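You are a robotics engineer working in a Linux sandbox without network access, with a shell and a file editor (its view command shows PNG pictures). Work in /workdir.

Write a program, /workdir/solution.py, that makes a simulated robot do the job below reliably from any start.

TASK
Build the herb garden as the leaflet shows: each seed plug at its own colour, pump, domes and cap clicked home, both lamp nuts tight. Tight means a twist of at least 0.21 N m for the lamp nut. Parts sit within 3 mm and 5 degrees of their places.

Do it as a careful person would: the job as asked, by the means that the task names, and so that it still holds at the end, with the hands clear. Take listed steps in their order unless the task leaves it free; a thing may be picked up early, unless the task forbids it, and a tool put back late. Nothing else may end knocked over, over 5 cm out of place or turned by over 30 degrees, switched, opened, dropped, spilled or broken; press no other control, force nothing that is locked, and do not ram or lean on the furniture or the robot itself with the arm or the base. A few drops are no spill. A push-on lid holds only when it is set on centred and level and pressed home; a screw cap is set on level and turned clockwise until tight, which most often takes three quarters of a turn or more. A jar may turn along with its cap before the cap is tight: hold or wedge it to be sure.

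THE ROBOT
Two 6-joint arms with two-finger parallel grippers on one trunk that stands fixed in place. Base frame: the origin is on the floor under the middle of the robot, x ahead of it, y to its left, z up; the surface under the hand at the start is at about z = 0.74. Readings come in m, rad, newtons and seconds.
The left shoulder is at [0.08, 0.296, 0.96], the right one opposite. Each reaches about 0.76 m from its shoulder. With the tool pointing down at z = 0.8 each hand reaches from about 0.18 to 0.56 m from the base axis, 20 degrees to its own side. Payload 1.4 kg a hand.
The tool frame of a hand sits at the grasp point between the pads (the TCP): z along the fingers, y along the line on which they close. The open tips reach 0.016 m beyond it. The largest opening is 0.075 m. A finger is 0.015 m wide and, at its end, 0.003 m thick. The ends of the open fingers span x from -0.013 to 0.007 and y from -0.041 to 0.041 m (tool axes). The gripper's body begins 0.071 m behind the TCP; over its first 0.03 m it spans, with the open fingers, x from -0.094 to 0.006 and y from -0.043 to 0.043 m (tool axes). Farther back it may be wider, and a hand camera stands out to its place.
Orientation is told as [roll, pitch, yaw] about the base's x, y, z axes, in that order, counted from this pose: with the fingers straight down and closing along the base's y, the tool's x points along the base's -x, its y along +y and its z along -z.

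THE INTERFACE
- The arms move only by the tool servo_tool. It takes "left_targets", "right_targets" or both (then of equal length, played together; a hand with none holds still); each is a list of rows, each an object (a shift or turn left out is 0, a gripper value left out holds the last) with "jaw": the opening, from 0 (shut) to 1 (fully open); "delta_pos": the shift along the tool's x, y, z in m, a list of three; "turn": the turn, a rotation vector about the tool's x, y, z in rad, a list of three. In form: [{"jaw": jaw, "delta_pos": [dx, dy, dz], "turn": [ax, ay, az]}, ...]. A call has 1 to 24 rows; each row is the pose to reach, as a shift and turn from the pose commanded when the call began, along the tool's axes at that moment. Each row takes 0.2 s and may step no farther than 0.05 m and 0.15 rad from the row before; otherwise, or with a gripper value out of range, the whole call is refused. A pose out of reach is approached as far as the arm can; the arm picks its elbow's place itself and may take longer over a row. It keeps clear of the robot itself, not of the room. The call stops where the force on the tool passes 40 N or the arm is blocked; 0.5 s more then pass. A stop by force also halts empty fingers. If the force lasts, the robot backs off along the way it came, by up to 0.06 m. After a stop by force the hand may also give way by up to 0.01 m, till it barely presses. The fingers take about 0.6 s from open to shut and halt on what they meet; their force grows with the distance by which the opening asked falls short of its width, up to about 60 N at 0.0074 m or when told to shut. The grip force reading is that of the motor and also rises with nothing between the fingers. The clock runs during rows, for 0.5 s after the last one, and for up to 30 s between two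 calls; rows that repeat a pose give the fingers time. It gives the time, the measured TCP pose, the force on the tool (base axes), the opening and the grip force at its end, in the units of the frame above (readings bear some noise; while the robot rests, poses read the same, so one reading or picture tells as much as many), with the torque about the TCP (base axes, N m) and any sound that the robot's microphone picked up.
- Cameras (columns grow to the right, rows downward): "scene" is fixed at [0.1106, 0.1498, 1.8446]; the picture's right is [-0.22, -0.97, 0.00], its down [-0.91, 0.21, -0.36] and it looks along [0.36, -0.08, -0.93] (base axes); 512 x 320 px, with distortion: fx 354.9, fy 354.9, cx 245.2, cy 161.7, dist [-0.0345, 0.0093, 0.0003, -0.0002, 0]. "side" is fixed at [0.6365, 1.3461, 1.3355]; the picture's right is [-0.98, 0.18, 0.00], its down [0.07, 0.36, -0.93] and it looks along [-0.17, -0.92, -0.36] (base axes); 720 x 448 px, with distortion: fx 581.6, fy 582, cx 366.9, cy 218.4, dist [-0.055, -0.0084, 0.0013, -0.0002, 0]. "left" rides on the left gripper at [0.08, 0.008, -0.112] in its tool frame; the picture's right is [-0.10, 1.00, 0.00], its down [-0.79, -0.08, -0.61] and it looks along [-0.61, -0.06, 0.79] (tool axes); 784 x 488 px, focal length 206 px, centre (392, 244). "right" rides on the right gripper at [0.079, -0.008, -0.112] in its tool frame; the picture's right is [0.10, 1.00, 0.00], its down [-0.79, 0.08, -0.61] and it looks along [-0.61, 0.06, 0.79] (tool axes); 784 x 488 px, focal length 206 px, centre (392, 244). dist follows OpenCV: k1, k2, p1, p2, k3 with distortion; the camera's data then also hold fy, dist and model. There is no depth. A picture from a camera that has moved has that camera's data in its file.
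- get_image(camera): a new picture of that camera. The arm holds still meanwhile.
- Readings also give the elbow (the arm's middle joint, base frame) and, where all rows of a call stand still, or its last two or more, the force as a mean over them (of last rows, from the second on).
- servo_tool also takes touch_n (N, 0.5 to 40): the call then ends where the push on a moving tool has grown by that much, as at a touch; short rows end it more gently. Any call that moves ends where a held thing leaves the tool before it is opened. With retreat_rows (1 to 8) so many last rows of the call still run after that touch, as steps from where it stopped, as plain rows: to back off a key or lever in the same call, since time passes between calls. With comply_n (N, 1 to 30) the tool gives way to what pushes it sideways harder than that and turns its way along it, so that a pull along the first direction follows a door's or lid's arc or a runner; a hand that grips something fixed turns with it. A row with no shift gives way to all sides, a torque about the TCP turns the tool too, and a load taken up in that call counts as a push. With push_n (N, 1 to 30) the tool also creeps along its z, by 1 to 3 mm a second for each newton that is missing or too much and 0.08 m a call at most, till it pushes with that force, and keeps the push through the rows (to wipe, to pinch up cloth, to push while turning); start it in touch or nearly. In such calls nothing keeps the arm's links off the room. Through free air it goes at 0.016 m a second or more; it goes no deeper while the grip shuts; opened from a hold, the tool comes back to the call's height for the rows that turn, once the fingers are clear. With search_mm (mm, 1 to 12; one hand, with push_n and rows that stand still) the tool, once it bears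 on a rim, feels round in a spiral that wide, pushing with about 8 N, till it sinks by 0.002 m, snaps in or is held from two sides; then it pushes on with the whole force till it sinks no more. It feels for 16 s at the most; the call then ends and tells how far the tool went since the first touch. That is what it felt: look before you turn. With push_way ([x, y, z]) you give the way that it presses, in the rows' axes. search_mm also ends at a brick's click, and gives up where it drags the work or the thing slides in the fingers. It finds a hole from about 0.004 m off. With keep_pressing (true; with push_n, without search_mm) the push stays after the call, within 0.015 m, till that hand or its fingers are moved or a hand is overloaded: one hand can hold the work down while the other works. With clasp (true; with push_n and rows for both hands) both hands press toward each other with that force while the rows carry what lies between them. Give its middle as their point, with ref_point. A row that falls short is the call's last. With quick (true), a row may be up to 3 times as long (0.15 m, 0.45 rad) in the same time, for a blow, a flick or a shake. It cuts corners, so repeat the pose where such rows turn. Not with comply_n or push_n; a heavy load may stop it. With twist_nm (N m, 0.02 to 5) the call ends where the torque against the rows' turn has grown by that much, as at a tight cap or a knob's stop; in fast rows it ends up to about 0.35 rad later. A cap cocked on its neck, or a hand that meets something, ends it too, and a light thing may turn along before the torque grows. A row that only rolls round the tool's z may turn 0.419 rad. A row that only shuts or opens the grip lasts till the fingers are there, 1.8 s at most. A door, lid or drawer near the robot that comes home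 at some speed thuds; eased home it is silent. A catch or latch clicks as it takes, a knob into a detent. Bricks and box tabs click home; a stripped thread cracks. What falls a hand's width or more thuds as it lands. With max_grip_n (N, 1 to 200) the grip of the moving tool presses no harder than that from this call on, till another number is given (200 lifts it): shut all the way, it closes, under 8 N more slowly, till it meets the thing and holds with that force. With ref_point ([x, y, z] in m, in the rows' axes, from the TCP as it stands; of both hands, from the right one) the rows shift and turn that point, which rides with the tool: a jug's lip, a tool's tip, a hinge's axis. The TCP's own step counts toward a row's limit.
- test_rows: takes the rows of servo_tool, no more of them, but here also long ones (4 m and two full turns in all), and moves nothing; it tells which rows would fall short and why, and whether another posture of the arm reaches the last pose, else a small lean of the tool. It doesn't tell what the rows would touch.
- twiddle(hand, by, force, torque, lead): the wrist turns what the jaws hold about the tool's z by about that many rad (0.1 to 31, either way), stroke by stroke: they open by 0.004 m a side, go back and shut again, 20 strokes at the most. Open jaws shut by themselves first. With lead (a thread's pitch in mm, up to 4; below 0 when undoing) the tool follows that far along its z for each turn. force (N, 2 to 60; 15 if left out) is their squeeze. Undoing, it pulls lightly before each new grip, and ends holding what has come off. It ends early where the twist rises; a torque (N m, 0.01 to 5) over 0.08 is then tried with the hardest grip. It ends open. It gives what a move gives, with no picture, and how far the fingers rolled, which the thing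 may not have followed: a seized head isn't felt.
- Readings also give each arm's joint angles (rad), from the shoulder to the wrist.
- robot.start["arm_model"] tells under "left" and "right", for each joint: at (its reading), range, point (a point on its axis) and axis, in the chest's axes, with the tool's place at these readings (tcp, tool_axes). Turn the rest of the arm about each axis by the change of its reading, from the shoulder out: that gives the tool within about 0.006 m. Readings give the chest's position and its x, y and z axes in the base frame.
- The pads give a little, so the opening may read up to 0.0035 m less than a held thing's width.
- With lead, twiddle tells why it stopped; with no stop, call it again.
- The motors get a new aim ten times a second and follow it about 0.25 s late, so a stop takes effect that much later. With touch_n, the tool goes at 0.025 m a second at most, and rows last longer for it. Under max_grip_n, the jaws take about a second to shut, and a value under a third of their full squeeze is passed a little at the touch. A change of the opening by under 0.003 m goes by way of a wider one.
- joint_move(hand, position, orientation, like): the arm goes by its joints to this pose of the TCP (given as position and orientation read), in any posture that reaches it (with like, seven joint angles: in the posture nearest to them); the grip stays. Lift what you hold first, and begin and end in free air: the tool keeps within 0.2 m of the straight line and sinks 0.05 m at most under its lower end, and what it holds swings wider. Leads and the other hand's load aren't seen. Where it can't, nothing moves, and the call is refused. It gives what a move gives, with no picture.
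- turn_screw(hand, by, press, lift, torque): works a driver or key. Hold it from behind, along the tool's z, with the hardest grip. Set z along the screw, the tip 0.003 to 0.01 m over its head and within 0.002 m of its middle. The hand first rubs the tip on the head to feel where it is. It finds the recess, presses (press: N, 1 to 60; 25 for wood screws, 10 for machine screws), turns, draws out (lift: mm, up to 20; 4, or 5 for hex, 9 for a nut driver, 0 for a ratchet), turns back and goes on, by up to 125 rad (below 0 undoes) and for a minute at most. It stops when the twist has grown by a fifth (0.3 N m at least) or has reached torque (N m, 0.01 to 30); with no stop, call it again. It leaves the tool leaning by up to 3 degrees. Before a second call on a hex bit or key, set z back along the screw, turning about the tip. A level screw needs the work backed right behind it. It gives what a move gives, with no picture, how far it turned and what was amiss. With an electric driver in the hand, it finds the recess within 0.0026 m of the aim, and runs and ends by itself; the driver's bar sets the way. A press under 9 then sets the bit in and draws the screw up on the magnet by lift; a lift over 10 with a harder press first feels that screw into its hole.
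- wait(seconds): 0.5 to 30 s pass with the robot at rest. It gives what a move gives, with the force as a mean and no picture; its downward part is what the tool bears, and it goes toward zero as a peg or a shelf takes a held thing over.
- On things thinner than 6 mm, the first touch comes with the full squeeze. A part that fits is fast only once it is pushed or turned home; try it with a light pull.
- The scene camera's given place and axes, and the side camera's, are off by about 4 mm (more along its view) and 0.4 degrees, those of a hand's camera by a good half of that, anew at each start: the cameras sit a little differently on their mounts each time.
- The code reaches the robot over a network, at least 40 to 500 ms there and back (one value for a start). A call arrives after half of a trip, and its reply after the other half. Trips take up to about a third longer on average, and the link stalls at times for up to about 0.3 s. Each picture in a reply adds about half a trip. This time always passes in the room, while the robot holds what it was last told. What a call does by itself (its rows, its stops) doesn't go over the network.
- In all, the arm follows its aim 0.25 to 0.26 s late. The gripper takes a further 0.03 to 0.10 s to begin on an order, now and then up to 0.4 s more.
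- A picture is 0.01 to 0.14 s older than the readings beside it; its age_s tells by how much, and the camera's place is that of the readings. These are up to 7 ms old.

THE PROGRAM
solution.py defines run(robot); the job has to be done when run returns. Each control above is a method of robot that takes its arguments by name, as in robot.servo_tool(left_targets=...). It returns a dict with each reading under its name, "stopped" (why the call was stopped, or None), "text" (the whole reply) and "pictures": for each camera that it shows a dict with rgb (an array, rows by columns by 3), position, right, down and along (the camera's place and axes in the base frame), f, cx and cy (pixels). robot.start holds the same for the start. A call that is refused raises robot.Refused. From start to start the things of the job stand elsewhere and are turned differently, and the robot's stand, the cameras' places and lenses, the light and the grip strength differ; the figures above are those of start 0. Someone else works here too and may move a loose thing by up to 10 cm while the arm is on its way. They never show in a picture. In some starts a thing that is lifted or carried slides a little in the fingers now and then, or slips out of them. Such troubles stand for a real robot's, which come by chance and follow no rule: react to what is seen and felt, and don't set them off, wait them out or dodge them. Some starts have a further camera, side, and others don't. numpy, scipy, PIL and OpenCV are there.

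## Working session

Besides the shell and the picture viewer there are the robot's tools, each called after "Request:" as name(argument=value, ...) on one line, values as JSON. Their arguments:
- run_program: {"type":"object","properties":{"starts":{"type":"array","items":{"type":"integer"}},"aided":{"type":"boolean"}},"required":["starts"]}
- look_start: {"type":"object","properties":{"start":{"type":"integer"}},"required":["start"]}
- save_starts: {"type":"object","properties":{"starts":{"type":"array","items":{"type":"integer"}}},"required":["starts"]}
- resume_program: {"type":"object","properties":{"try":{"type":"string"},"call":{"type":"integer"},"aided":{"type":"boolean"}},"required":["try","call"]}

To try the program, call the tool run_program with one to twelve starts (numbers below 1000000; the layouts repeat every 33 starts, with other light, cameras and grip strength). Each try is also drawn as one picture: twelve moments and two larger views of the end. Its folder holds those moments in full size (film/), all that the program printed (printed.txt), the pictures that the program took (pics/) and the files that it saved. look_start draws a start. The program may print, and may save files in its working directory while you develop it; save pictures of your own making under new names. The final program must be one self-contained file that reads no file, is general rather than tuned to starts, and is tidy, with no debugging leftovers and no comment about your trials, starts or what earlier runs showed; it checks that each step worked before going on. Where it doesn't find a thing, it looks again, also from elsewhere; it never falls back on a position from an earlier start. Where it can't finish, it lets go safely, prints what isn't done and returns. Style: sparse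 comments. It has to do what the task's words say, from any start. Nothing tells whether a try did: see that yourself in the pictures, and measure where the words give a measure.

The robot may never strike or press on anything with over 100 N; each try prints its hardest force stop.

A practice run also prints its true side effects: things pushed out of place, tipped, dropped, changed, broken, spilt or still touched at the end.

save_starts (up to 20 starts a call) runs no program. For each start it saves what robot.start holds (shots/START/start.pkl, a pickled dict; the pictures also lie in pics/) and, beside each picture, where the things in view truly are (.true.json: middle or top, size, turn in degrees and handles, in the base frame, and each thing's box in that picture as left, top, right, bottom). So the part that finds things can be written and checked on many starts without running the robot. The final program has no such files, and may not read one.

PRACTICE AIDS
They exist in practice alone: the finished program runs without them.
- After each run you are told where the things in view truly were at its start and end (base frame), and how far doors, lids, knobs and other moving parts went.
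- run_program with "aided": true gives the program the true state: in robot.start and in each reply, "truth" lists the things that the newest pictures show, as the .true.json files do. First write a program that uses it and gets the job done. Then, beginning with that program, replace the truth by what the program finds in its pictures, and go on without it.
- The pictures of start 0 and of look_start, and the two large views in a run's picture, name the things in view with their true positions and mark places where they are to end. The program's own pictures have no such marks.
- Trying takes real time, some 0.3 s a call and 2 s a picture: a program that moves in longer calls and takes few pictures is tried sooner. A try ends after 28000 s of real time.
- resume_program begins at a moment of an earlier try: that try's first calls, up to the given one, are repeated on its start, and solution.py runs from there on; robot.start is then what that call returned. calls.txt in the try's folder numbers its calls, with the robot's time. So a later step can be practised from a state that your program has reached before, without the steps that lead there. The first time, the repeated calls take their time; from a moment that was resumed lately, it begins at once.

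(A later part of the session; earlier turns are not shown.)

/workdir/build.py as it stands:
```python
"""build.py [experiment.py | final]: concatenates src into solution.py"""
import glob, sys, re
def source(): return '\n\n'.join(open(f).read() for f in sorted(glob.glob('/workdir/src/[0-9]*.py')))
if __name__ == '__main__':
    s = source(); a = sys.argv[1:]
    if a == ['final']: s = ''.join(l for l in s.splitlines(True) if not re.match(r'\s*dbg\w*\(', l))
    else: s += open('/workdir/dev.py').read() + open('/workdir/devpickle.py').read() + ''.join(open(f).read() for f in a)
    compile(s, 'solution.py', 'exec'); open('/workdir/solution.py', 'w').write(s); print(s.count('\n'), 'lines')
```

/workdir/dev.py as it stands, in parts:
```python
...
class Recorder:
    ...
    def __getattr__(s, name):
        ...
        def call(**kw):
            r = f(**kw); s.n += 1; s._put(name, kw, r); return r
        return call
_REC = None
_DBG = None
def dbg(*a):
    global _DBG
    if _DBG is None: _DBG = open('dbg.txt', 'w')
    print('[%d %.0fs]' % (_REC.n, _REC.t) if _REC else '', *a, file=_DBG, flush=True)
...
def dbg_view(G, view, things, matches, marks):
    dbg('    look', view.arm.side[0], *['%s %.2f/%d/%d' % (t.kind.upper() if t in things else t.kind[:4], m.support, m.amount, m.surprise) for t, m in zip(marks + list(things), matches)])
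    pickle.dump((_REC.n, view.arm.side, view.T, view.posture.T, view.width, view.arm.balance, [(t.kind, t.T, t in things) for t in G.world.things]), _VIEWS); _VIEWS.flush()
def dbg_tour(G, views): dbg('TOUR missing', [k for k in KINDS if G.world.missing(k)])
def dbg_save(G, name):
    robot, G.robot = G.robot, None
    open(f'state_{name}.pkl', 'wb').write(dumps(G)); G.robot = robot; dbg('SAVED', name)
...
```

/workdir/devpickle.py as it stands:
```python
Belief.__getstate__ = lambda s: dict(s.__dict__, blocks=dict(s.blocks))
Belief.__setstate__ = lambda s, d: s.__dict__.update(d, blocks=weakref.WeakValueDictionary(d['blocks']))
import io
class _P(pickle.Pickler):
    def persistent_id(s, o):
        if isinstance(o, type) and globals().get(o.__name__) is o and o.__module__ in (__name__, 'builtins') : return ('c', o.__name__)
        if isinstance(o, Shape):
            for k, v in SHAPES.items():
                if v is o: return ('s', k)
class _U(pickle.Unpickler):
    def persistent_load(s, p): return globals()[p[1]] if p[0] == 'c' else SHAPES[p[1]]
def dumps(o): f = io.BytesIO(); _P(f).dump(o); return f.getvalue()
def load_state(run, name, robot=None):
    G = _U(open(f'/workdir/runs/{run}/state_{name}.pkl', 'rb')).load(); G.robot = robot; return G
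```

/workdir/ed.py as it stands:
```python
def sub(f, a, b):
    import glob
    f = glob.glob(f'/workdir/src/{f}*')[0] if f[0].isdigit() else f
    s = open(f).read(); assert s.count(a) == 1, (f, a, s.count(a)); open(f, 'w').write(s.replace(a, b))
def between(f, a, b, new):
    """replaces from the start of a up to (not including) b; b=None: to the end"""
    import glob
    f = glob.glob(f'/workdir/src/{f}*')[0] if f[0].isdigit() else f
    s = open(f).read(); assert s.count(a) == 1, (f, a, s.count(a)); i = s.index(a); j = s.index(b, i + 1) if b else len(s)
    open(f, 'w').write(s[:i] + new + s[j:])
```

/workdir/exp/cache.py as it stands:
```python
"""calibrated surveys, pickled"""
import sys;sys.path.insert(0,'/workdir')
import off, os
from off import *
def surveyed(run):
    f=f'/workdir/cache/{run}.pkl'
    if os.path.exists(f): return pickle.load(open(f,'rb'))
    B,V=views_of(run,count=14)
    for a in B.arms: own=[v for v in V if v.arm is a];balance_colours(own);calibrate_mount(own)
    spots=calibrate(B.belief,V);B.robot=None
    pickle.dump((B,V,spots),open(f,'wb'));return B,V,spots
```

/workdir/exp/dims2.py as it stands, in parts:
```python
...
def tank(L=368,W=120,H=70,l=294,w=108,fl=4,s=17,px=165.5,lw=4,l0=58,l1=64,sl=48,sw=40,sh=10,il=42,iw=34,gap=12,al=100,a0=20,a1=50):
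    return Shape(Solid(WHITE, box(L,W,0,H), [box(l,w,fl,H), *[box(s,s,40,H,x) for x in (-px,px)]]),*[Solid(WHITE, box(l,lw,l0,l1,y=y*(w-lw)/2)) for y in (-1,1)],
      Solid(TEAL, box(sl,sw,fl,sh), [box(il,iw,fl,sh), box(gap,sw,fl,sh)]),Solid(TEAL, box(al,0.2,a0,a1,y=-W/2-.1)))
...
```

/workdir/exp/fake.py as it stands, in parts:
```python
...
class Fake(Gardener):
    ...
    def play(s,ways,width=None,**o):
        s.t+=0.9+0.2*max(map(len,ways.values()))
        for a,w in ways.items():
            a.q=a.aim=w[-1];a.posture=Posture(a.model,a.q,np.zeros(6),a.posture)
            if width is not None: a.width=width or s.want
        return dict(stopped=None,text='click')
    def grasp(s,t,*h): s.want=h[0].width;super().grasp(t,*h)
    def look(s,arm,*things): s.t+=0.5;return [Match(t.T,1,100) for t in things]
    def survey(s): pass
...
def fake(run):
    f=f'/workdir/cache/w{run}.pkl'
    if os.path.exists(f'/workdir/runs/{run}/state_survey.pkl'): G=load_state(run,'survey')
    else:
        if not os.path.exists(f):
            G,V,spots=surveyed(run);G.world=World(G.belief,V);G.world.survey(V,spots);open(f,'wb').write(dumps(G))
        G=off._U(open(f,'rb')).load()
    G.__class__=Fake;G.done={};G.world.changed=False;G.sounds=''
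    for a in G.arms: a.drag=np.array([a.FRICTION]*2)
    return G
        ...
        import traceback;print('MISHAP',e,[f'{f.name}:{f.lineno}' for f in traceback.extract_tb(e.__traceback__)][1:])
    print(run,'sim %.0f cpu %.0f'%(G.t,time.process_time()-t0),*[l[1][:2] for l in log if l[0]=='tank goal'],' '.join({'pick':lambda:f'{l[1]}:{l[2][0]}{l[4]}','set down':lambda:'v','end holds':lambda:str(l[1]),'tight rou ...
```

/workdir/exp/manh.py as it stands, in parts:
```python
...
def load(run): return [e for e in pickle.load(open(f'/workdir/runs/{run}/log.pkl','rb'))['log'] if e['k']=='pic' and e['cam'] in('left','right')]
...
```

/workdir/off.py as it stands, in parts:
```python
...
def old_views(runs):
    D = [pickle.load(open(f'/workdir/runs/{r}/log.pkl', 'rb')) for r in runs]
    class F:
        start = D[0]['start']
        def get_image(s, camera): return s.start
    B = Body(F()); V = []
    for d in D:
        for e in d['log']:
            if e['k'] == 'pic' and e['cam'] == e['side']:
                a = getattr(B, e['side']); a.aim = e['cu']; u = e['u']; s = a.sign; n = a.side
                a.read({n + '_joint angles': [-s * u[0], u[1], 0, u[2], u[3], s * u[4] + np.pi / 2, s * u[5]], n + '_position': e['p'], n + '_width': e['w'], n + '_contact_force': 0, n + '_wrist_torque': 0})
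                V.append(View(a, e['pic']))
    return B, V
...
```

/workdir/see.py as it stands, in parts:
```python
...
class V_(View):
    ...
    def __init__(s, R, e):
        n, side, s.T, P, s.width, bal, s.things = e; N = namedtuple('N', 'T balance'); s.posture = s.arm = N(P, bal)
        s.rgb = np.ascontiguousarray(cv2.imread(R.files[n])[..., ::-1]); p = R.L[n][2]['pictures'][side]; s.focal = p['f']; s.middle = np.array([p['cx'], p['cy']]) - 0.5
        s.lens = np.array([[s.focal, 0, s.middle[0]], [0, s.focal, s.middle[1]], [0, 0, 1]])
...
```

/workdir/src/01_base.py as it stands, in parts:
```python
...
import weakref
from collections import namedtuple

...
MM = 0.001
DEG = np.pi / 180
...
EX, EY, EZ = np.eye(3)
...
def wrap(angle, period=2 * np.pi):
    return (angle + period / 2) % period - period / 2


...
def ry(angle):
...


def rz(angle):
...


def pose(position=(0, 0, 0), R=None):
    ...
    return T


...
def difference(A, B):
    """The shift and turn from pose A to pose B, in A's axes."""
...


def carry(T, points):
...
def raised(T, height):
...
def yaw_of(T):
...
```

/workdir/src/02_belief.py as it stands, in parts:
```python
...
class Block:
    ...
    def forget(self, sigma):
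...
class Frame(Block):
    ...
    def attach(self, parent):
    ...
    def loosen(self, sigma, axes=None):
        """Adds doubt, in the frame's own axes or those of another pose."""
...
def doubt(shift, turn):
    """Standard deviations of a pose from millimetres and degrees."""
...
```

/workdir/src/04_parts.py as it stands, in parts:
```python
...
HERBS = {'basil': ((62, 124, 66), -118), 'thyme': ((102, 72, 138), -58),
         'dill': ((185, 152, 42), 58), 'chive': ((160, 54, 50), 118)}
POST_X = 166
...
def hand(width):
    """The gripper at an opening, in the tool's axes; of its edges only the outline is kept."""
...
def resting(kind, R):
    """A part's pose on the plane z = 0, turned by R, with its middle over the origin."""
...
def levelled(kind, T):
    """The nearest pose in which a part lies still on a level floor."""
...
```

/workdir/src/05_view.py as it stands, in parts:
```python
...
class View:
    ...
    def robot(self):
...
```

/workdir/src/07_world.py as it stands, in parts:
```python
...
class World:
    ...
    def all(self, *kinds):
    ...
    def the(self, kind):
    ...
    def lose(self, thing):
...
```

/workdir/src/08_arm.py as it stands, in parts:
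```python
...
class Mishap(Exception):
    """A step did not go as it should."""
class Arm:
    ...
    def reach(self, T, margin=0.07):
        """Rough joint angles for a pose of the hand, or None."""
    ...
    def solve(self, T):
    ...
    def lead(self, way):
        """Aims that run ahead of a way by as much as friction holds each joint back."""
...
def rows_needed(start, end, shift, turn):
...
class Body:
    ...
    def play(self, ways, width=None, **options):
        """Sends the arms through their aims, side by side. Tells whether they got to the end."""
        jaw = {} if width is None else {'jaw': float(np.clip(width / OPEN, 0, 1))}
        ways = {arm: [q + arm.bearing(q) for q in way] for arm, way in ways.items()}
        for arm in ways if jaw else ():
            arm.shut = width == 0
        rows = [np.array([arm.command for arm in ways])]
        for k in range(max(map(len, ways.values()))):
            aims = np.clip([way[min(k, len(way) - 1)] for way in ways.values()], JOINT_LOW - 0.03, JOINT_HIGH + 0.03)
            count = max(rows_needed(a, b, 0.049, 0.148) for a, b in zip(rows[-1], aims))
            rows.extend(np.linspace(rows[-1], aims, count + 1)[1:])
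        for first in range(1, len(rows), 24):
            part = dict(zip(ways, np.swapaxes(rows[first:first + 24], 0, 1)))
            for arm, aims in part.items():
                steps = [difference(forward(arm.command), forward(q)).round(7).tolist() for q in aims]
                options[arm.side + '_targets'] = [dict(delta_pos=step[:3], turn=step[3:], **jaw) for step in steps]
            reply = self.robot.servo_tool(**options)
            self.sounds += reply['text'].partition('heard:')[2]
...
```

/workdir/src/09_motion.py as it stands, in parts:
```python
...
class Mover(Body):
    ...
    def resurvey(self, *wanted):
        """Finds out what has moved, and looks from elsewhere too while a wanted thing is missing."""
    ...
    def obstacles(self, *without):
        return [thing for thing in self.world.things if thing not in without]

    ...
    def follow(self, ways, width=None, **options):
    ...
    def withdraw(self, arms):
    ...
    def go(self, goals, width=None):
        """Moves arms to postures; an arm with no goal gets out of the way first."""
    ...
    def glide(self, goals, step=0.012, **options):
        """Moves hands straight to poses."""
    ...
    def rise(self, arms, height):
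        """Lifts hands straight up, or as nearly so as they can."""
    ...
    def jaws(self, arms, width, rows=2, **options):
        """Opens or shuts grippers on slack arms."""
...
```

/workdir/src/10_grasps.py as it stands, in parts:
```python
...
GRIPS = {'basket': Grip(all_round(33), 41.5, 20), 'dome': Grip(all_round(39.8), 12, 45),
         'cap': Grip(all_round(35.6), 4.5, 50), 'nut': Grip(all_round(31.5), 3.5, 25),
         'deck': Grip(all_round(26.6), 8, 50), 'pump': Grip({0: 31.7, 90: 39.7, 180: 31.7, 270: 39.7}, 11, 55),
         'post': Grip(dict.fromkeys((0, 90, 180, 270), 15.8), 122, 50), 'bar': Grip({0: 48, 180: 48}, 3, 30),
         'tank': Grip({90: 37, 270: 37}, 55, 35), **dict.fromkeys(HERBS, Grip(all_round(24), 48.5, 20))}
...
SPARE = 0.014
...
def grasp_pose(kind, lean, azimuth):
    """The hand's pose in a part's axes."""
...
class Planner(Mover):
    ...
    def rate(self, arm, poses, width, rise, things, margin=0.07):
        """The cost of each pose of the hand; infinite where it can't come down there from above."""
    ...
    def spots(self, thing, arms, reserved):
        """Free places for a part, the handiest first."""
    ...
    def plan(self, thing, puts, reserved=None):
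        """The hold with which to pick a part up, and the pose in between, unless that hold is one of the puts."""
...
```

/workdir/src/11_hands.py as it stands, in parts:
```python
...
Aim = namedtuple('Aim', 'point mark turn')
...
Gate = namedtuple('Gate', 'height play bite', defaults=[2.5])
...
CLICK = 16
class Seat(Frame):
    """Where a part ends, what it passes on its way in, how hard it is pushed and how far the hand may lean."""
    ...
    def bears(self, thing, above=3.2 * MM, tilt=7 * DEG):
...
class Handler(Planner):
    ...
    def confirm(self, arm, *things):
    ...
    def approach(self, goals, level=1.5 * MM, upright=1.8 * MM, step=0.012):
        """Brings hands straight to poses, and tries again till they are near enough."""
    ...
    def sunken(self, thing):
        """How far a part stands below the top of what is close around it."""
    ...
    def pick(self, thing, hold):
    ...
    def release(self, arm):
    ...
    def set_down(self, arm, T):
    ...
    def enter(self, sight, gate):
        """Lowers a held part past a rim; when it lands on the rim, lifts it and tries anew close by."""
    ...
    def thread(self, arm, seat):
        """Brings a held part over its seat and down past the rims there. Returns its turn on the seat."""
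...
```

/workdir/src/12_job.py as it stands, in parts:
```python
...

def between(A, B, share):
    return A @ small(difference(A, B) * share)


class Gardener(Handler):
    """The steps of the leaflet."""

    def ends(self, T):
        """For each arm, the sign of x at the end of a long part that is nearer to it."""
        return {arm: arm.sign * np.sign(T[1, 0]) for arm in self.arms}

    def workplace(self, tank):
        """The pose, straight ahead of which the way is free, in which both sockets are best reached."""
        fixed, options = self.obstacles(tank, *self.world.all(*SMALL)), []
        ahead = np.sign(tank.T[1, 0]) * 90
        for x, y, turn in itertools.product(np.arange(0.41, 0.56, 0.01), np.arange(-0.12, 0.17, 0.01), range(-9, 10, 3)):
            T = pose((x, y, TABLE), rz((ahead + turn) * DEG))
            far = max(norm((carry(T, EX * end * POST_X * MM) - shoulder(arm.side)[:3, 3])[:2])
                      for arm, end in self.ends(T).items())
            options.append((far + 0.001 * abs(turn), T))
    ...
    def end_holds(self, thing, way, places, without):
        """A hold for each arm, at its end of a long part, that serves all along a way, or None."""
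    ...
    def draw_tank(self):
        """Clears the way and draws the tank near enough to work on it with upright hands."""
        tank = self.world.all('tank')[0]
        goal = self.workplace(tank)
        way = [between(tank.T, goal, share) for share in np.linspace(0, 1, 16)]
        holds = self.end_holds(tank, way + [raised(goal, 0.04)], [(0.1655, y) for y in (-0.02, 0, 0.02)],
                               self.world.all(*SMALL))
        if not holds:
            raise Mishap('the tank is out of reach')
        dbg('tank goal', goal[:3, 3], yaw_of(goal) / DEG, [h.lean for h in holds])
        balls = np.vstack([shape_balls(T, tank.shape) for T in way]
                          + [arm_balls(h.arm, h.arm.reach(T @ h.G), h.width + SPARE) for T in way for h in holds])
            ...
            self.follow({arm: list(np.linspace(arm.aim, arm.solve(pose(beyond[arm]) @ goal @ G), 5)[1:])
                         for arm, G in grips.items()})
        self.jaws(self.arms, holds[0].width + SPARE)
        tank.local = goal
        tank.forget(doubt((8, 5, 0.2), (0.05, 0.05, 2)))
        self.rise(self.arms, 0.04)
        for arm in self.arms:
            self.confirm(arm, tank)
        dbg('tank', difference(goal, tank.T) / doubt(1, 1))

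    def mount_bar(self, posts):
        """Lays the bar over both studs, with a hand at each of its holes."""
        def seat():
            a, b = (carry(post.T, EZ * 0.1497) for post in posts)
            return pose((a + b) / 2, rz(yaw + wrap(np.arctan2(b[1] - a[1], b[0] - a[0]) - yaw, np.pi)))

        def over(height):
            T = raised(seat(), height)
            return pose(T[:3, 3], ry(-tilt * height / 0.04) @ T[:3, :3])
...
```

```bash
cd /workdir && cp src/12_job.py /tmp/12_old.py && python - <<'E'
from ed import *
between('12', "class Gardener(Handler):", "    def ends(self, T):", '''class Gardener(Handler):
    """The steps of the leaflet."""

    def __init__(self, robot):
        super().__init__(robot)
        self.done = {}

''')
sub('12', '''def between(A, B, share):''', '''Step = namedtuple('Step', 'name kind action anchors arguments', defaults=[(), ()])
SHOULDER = 149.7 * MM
BAR_THICKNESS = 15.7 * MM
TIGHT = 0.33
WRIST_FRICTION = 0.11


def leaflet():
    """The steps in their order; a fitted part's seat is given in mm on the part that an earlier step fitted."""
    def fit(name, kind, anchor, *seat):
        return Step(name, kind, 'fit', [anchor], (kind, *seat))

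    yield Step('tank within reach', 'tank', 'draw_tank')
    yield fit('pump', 'pump', 'tank within reach', (0, 0, 7.5), [Gate(62, 6), Gate(5.5, 0.7)], 20, CLICK)
    yield fit('deck', 'deck', 'tank within reach', (0, 0, 62), [Gate(7.5, 0.8, 6)], 30, 4)
    for herb, (_, x) in HERBS.items():
        yield fit(f'{herb} basket', 'basket', 'deck', (x, 0, -31.3), [Gate(35.8, 1.4)], 60)
    for herb in HERBS:
        yield fit(f'{herb} plug', herb, f'{herb} basket', (0, 0, 4.3), [Gate(44.7, 2.2), Gate(25.7, 1.3)], 70)
    for herb in HERBS:
        yield fit(f'{herb} dome', 'dome', f'{herb} basket', (0, 0, 39.8), [Gate(23.5, 2.5), Gate(9.1, 0.9)], 20, CLICK)
    yield fit('cap', 'cap', 'deck', (0, 0, 6.4), [Gate(16.4, 0.9)], 20, CLICK)
    for k, x in enumerate((-POST_X, POST_X), 1):
        yield fit(f'post {k}', 'post', 'tank within reach', (x, 0, 40), [Gate(29.4, 0.6)], 57, 6)
    yield Step('lamp bar', 'bar', 'mount_bar', ['post 1', 'post 2'])
    for k in (1, 2):
        yield fit(f'nut {k}', 'nut', f'post {k}', (0, 0, 165.4), [Gate(9.1, 0.9, 1.5)], 40)
    for k in (1, 2):
        yield Step(f'nut {k} tight', 'nut', 'tighten', [f'nut {k}'])


def between(A, B, share):''')
sub('12', "tank = self.world.all('tank')[0]\n        goal", "tank = self.world.the('tank')\n        goal")
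between('12', "    def mount_bar(self, posts):", None, '''    def mount_bar(self, *posts):
        """Lays the bar over both studs, with a hand at each of its holes."""
        def seat():
            a, b = (carry(post.T, EZ * SHOULDER) for post in posts)
            return pose((a + b) / 2, rz(yaw + wrap(np.arctan2(b[1] - a[1], b[0] - a[0]) - yaw, np.pi)))

        def over(height):
            T = raised(seat(), height)
            return pose(T[:3, 3], ry(-tilt * height / 0.04) @ T[:3, :3])

        def poses(T):
            return {arm: T @ inv(local) for arm, local in in_hand.items()}

        def bring(way):
            self.follow({arm: [arm.solve(poses(T)[arm]) for T in way] for arm in self.arms})

        def sight(anew=True):
            aims = {}
            for arm, end in self.ends(bar.T).items():
                post = max(posts, key=lambda post: arm.sign * post.T[1, 3])
                bar.parent, bar.local = arm, in_hand[arm]
                if anew:
                    bar.forget(0)
                    bar.loosen(doubt((1.5, 0.4, 1.5), (1, 1.5, 1)), arm.T)
                    self.confirm(arm, post, bar)
                    in_hand[arm] = bar.local
                aims[arm] = Aim(carry(bar.T, EX * end * POST_X * MM), carry(post.T, EZ * post.shape.high[2]), 0)
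            along = bar.T[:3, 0]
            excess = np.array([(mark - point) @ along for point, mark, _ in aims.values()])
            return {arm: aim._replace(mark=aim.mark - along * extra)
                    for (arm, aim), extra in zip(aims.items(), excess - excess.mean())}

        bar = self.world.the('bar')
        origin, yaw = bar.T, yaw_of(bar.T)
        for tilt in np.array([0, 3, 6, 9, 13]) * DEG:
            before = raised(between(origin, over(0.04), 0.3), 0.7 * (over(0.04) - origin)[2, 3])
            way = [between(A, B, share) for A, B in ((origin, before), (before, over(0.04)))
                   for share in np.linspace(0.1, 1, 10)]
            holds = self.end_holds(bar, way, [(x, 0) for x in (0.155, 0.17)], [])
            if holds:
                break
        else:
            raise Mishap('the bar cannot be lifted over the posts')
        dbg('tilt', tilt / DEG)
        self.grasp(bar, *holds)
        in_hand = {hold.arm: inv(hold.G) for hold in holds}
        self.left.held = self.right.held = bar
        try:
            for part in (way[:2], way[2:10], way[10:]):
                bring(part)
                sight()
            self.approach(poses(over(0.032)), 5 * MM, 3 * MM)
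            self.enter(sight, Gate(25, 1.1))
            self.glide(poses(over(-MM)), 0.004)
            studs = [(aim.mark - aim.point)[2] for aim in sight().values()]
            dbg('studs', np.array(studs) / MM)
            if min(studs) < BAR_THICKNESS + 4 * MM:
                raise Mishap('the bar does not come down onto the posts')
        except Mishap:
            self.play({arm: [arm.q] for arm in self.arms})
            reached = np.argmin([norm((poses(T)[self.left] - self.left.T)[:3, 3]) for T in way])
            self.glide(poses(way[reached]), 0.006)
            bring(way[reached::-1] + [origin])
            raise
        self.left.held = self.right.held = None
        bar.parent, bar.local = None, seat()
        bar.forget(doubt(1.5, (1.5, 0.4, 0.4)))
        self.jaws(self.arms, holds[0].width + SPARE)
        self.rise(self.arms, 0.035)
        for arm in self.arms:
            self.look(arm, bar)
        bar.attach(posts[0].parent)
        dbg('bar', difference(seat(), bar.T) / doubt(1, 1))
        return bar

    def gap_under(self, arm, nut):
        """Looks how high a nut on its stud stands over the bar."""
        bar = self.world.the('bar')
        bar.loosen(doubt((1, 1, 0.3), (0.5, 0.1, 0.3)))
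        nut.loosen(doubt((1, 1, 0.7), (0.5, 0.5, 0)))
        self.confirm(arm, bar, nut)
        x, y, z = (inv(bar.T) @ nut.T)[:3, 3]
        dbg('  nut at', np.array([abs(x) - POST_X * MM, y, z - BAR_THICKNESS]) / MM, 'tilt', (inv(bar.T) @ nut.T)[:2, 2] / DEG)
        if np.hypot(abs(x) - POST_X * MM, y) > 4 * MM:
            raise Mishap('the nut is not on its stud')
        return z - BAR_THICKNESS

    def start_nut(self, arm, seat):
        """Sets a nut on its stud and turns it into the thread."""
        nut = arm.held
        self.thread(arm, seat)
        axis, way = pose(nut.T[:3, 3]), []
        for k in range(1, 23):
            T = raised(axis @ pose(R=rz(-0.1 * k)) @ inv(axis) @ arm.T, -2 * MM)
            if arm.reach(raised(T, 0.02), 0.04) is None or arm.reach(T) is None:
                break
            way.append(arm.solve(T))
        self.play({arm: arm.lead(way + way[-1:]) or [arm.q]})
        dbg('  first stroke', len(way), arm.twist)
        self.play({arm: [arm.q]})
        if self.gap_under(arm, nut) > 8.2 * MM:
            raise Mishap('the nut has not caught its thread')
        self.release(arm)

    def swing(self, arm, nut):
        """The grips on a nut along the longest clockwise turn that an arm can give it."""
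        things, runs = self.obstacles(nut, *self.world.all('bar', 'post')), []
        for lean in (15, 25, 35):
            grips = [grasp_pose('nut', lean, azimuth) for azimuth in range(175, -180, -7)]
            costs = self.rate(arm, [pose(nut.T[:3, 3]) @ G for G in grips], 0.055, 0.03, things)
            runs += [[G for G, _ in run] for free, run in itertools.groupby(zip(grips, costs < np.inf), lambda e: e[1])
                     if free]
        best = max(runs, key=lambda run: min(len(run), 26), default=[])
        if len(best) < 6:
            raise Mishap('there is no room to turn the nut')
        return best

    def stroke(self, arm, nut, grips, squeeze):
        """Turns a nut through these grips; the pads slip once the twist is more than the squeeze carries."""
        centre = pose(nut.T[:3, 3])
        self.approach({arm: centre @ grips[0]}, 2.5 * MM, 2 * MM)
        self.jaws([arm], 0, max_grip_n=squeeze)
        way, twists = arm.lead([arm.solve(raised(centre @ G, -MM)) for G in grips]), []
        for part in np.array_split(way, 1 + len(way) // 20):
            self.play({arm: list(part)})
            twists.append(arm.twist)
        dbg('  stroke', len(grips), squeeze, twists, 'width %.1f' % (arm.width / MM), 'lag', (arm.aim - arm.q) * 1000)
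        self.jaws([arm], 0.055)
        return twists[-1] - WRIST_FRICTION

    def tighten(self, nut):
        """Runs a nut down with a light squeeze, then squeezes harder till the pads carry the twist that is asked."""
        arm, squeeze, firm = self.nearer(nut.T), 8, 0
        grips = self.swing(arm, nut)
        self.go({arm: arm.solve(raised(pose(nut.T[:3, 3]) @ grips[0], 0.025))}, 0.055)
        for _ in range(40):
            gap = self.gap_under(arm, nut)
            twist = self.stroke(arm, nut, grips, squeeze)
            back = [arm.solve(raised(pose(nut.T[:3, 3]) @ G, 5 * MM)) for G in grips[:0:-2] + grips[:1]]
            self.follow({arm: back}, quick=True)
            firm = firm + 1 if twist > TIGHT and gap < 2.5 * MM else 0
            if firm == 2:
                self.rise([arm], 0.03)
                return nut
            if twist < TIGHT and (twist > 0.08 or gap < 0.3 * MM):
                squeeze = min(1.3 * squeeze, 40)
        raise Mishap('the nut does not get tight')

    def nearer(self, T):
        """The arm on whose side of the tank a pose lies."""
        return self.left if T[1, 3] > self.world.the('tank').T[1, 3] else self.right

    def still_holds(self, arm):
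        return arm.held and arm.width > min(GRIPS[arm.held.kind].widths.values()) * MM - 5 * MM

    def deliver(self, put, arm, place):
        """Puts a held part somewhere, and tries again as long as it stays in the hand."""
        for tries_left in (2, 1, 0):
            try:
                return put(arm, place)
            except Mishap as mishap:
                dbg('MISHAP in hand', mishap)
                self.play({arm: [arm.q]})
                if not (tries_left and self.still_holds(arm)):
                    raise
                self.rise([arm], max(0.02, self.sunken(arm.held) + 0.012))
                arm.held.loosen(doubt((3, 0.3, 3), (1, 6, 1)), arm.T)
                self.confirm(arm, arm.held)

    def fit(self, anchor, kind, *place):
        """Fetches a part, regripping it on the way if need be, and fits it."""
        seat = Seat(anchor, *place)
        loose = [thing for thing in self.world.all(kind) if thing not in self.done.values()]
        if not loose:
            raise Mishap(f'no {kind} is to be found')
        thing = min(loose, key=lambda thing: norm(thing.middle - seat.T[:3, 3]))
        for _ in range(5):
            if not seat.force and seat.bears(thing, 8 * MM if kind == 'nut' else 3.2 * MM):
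                break
            puts = self.holds(thing, seat.T, seat.leans, [self.nearer(seat.T)] * (kind in ('post', 'nut')), rise=seat.overhead)
            puts = [put for put in puts if kind != 'post' or put.azimuth % 180 == 90]
            if not puts:
                raise Mishap(f'the place of the {kind} cannot be reached')
            hold, T = self.plan(thing, puts)
            self.pick(thing, hold)
            if T is None:
                self.deliver(self.start_nut if kind == 'nut' else self.insert, hold.arm, seat)
                break
            self.deliver(self.set_down, hold.arm, T)
        else:
            raise Mishap(f'no grip on the {kind} serves to fit it')
        thing.attach(anchor)
        return thing

    def let_go(self):
        """Sets down what the hands still hold, opens them and lifts them clear."""
        self.play({arm: [arm.q] for arm in self.arms})
        for arm in self.arms:
            thing = arm.held
            if self.still_holds(arm) and thing.kind != 'bar':
                with contextlib.suppress(Mishap):
                    self.rise([arm], max(0.02, self.sunken(thing) + 0.012))
                for place in itertools.islice(self.spots(thing, [arm], []), 6):
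                    with contextlib.suppress(Mishap):
                        if self.still_holds(arm):
                            self.set_down(arm, pose(place) @ resting(thing.kind, levelled(thing.kind, thing.T)[:3, :3]))
            if arm.held:
                self.world.lose(arm.held)
                arm.held = None
        shut = [arm for arm in self.arms if arm.shut]
        if shut:
            self.jaws(shut, max(arm.width for arm in shut) + SPARE)
        with contextlib.suppress(Mishap):
            self.rise(self.arms, 0.03)

    def left_to_do(self):
        things = self.world.things if self.world else []
        return [step for step in leaflet() if self.done.get(step.name) not in things]

    def build(self):
        """Works through the leaflet; after a mishap it lets go, looks round again and takes the step anew."""
        failures = Counter()
        while self.left_to_do():
            step = self.left_to_do()[0]
            try:
                if not self.world:
                    self.survey()
                    dbg_save(self, 'survey')
                elif self.world.changed:
                    self.resurvey(step.kind)
                else:
                    self.done[step.name] = getattr(self, step.action)(*map(self.done.get, step.anchors), *step.arguments)
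                    self.left.troubles, self.right.troubles = [], []
                    dbg_save(self, step.name)
            except Mishap as mishap:
                dbg('MISHAP', step.name, mishap)
                failures[step.name] += 1
                for arm in self.arms:
                    arm.troubles.append(arm.q)
                self.let_go()
                if failures[step.name] > 5:
                    raise
                if self.world:
                    self.world.changed = True


def run(robot):
    gardener = Gardener(robot)
    try:
        gardener.build()
    except (Mishap, robot.Refused) as mishap:
        print(f'Stopped: {mishap}. Not done:', ', '.join(step.name for step in gardener.left_to_do()))
    with contextlib.suppress(Mishap, robot.Refused):
        if gardener.left.shut or gardener.right.shut:
            gardener.let_go()
        gardener.withdraw(gardener.arms)
''')
sub('01','from collections import namedtuple','from collections import Counter, namedtuple')
sub('08',"count = max(rows_needed(a, b, 0.049, 0.148) for a, b in zip(rows[-1], aims))","count = max(rows_needed(a, b, 0.049 * pace, 0.148 * pace) for a, b in zip(rows[-1], aims))")
sub('08',"rows = [np.array([arm.command for arm in ways])]","rows, pace = [np.array([arm.command for arm in ways])], 3 if options.get('quick') else 1")
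sub('09',"        return [thing for thing in self.world.things if thing not in without]","        return [thing for thing in self.world.things if thing not in without] if self.world else []")
sub('/workdir/dev.py',"view.posture.T, view.width,","view.posture.T, view.arm.width,")
sub('/workdir/dev.py',"            r = f(**kw); s.n += 1;","            if s.t > _CAP: raise RuntimeError('sim time cap')\n            r = f(**kw); s.n += 1;")
sub('/workdir/dev.py',"_REC = None\n","_REC = None\n_CAP = 2400\n")
sub('/workdir/see.py',"s.posture = s.arm = N(P, bal)","s.posture = s.arm = N(P, bal); s.hands = [(s.posture, hand(s.width))]")
sub('/workdir/off.py',"n + '_wrist_torque': 0})","n + '_wrist_torque': [0, 0, 0]})")
sub('/workdir/exp/fake.py',"        return dict(stopped=None,text='click')","        s.sounds+='snap';return True\n    def gap_under(s,a,n): return 0\n    def stroke(s,a,n,g,q): off.dbg('swing',len(g));super().stroke(a,n,g,q);return 1")
sub('/workdir/exp/fake.py',"    if os.path.exists(f'/workdir/runs/{run}/state_survey.pkl'): G","    if run>'026' and os.path.exists(f'/workdir/runs/{run}/state_survey.pkl'): G")
sub('/workdir/exp/fake.py',"'set down':lambda:'v',","'set down':lambda:'v','swing':lambda:f's{l[1]}',")
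sub('/workdir/exp/fake.py',"in('end holds',","in('swing','end holds',")
sub('/workdir/exp/cache.py',"return pickle.load(open(f,'rb'))","return off._U(open(f,'rb')).load()")
sub('/workdir/exp/cache.py',"pickle.dump((B,V,spots),open(f,'wb'))","open(f,'wb').write(dumps((B,V,spots)))")
E
rm cache/*.pkl; time python exp/fake.py 012_start4 013_start8
```

```text
Still running in the background as job /tmp/bash_jobs.1000/761ae53eaf10 (pid 8039).
```

```bash
cd /workdir && cat /tmp/bash_jobs.1000/761ae53eaf10/std*; kill -- -$(cat /tmp/bash_jobs.1000/761ae53eaf10/pid); ls cache; timeout 60 python exp/fake.py -v 012_start4 2>&1 | head -60 | cut -c1-150
```

```text
012_start4.pkl
w012_start4.pkl
end holds [20, 10]
tank goal [ 0.41 -0.06  0.74] -90.0 [20, 10]
pick pump left lean 10 cost 0.4 [0.3881 0.0149 0.74  ]
  approach [ 0.0063 -0.0223 -0.0056]
gripped pump [0.0]
  in hand [ 0.011   0.     -0.0103 -0.      0.0054  0.    ]
set down pump [0.2906 0.0233 0.7559]
  approach [ 0.0008 -0.0028 -0.0006]
pick cap left lean 10 cost 1.3 [ 0.3837 -0.0505  0.74  ]
  approach [ 0.0001 -0.0004 -0.0001]
gripped cap [0.0]
  in hand [ 0.0004  0.     -0.0002 -0.      0.0001  0.    ]
set down cap [0.505 0.32  0.74 ]
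  approach [ 0. -0. -0.]
pick nut left lean 10 cost 1.8 [ 0.3599 -0.1106  0.74  ]
  approach [ 0. -0. -0.]
gripped nut [0.0]
  in hand [ 0.  0. -0. -0.  0. -0.]
set down nut [0.335 0.35  0.74 ]
  approach [ 0. -0. -0.]
pick nut right lean 10 cost 2.4 [ 0.4199 -0.2451  0.74  ]
  approach [0.0053 0.0013 0.0023]
gripped nut [0.0]
  in hand [ 0.0085 -0.      0.0019 -0.      0.002  -0.    ]
set down nut [ 0.315 -0.46   0.74 ]
  approach [ 0.0007 -0.0003  0.0003]
  approach [ 0. -0.  0.] [ 0. -0.  0.]
gripped tank [0.0, 0.0]
  dragged [ 0. -0.  0.] [0.0001 0.     0.    ]
tank [0. 0. 0. 0. 0. 0.]
end holds [-10, 10]
tank goal [ 0.41 -0.06  0.74] -90.0 [-10, 10]
  approach [ 0. -0.  0.] [0. 0. 0.]
gripped tank [0.0, 0.0]
  dragged [ 0. -0.  0.] [0. 0. 0.]
tank [0. 0. 0. 0. 0. 0.]
end holds [-10, 10]
tank goal [ 0.41 -0.06  0.74] -90.0 [-10, 10]
  approach [ 0. -0.  0.] [0. 0. 0.]
gripped tank [0.0, 0.0]
  dragged [ 0. -0.  0.] [0. 0. 0.]
tank [0. 0. 0. 0. 0. 0.]
end holds [-10, 10]
tank goal [ 0.41 -0.06  0.74] -90.0 [-10, 10]
  approach [ 0. -0.  0.] [0. 0. 0.]
gripped tank [0.0, 0.0]
  dragged [ 0. -0.  0.] [0. 0. 0.]
tank [0. 0. 0. 0. 0. 0.]
end holds [-10, 10]
tank goal [ 0.41 -0.06  0.74] -90.0 [-10, 10]
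  approach [ 0. -0.  0.] [0. 0. 0.]
gripped tank [0.0, 0.0]
  dragged [ 0. -0.  0.] [0. 0. 0.]
tank [0. 0. 0. 0. 0. 0.]
end holds [-10, 10]
tank goal [ 0.41 -0.06  0.74] -90.0 [-10, 10]
  approach [ 0. -0.  0.] [0. 0. 0.]
gripped tank [0.0, 0.0]
  dragged [ 0. -0.  0.] [0. 0. 0.]
tank [0. 0. 0. 0. 0. 0.]
```

```bash
cd /workdir && python - <<'E'
from ed import *
sub('12',"        dbg('tank', difference(goal, tank.T) / doubt(1, 1))\n","        dbg('tank', difference(goal, tank.T) / doubt(1, 1))\n        return tank\n")
E
time timeout 100 python exp/fake.py 012_start4 013_start8
```

```text
012_start4 sim 883 cpu 14 [ 0.41 -0.06] [20, 10] pump:l10 v cap:l10 v nut:l10 v nut:r10 v pump:r10 T-0 deck:l10 T-7 basket:l10 basket:l10 basket:l50 basket:l40 basil:r20 thyme:r10 dill:r40 chive:r10 dome:r20 dome:r10 dome:r50 v dome:r10 T-3 dome:r10 cap:l10 T-2 post:r20 T-1 v post:l10 post:r30 [10, 10] T-4 nut:l10 nut:r10 s25 s25 s25 s25
013_start8 sim 978 cpu 21 [ 0.41 -0.  ] [10, 10] basil:r10 v pump:l10 v cap:r10 v nut:l10 v nut:r10 v pump:r10 deck:l10 basket:l10 basket:l10 basket:l20 basket:l30 basil:l10 thyme:r20 dill:r10 chive:r270 v T0 chive:r70 dome:r10 v dome:l10 dome:r20 dome:r10 dome:r30 v dome:r10 cap:r10 T-2 post:r10 v post:l10 post:r10 [10, 10] nut:l30 T-10 T-12 nut:l10 v T-5 nut:r10 T-5 s23 s23 s24 s24
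real	1m4.562s
user	1m0.270s
sys	0m2.625s
```

```bash
cd /workdir && cat > exp/ab2.py <<'E'

def main(robot):
    global leaflet, _CAP
    _CAP = 1400
    start = int(os.getcwd().split('start')[-1]); mode = 'AB'[start // 33 % 2]
    steps = list(leaflet()); k = [s.name for s in steps].index('post 1')
    steps = steps[:1] + steps[k:] if mode == 'A' else steps[:k]
    leaflet = lambda: steps
    G = Gardener(robot); G.build()
    if mode == 'A':
        nut = G.done['nut 2']; arm = G.nearer(nut.T); grips = G.swing(arm, nut)[8:15]
        G.go({arm: arm.solve(raised(pose(nut.T[:3, 3]) @ grips[0], 0.025))}, 0.055)
        for squeeze in (5, 8, 11, 15, 20, 26, 34, 45, 60):
            G.gap_under(arm, nut); centre = pose(nut.T[:3, 3])
            G.approach({arm: centre @ grips[0]}, 2.5 * MM, 2 * MM); G.jaws([arm], 0, max_grip_n=squeeze)
            way = arm.lead([arm.solve(raised(centre @ g, -MM)) for g in grips]); tw = []
            for q in way[1:]: G.play({arm: [q]}); tw.append(arm.twist)
            dbg('EXP', squeeze, tw, 'bar yaw %.1f' % (yaw_of(G.world.the('bar').T) / DEG))
            G.jaws([arm], 0.055); G.follow({arm: [arm.solve(raised(centre @ g, 5 * MM)) for g in grips[::-1]]})
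        G.rise([arm], 0.03)
    G.withdraw(G.arms)
E
python build.py exp/ab2.py
```

```text
2407 lines
```

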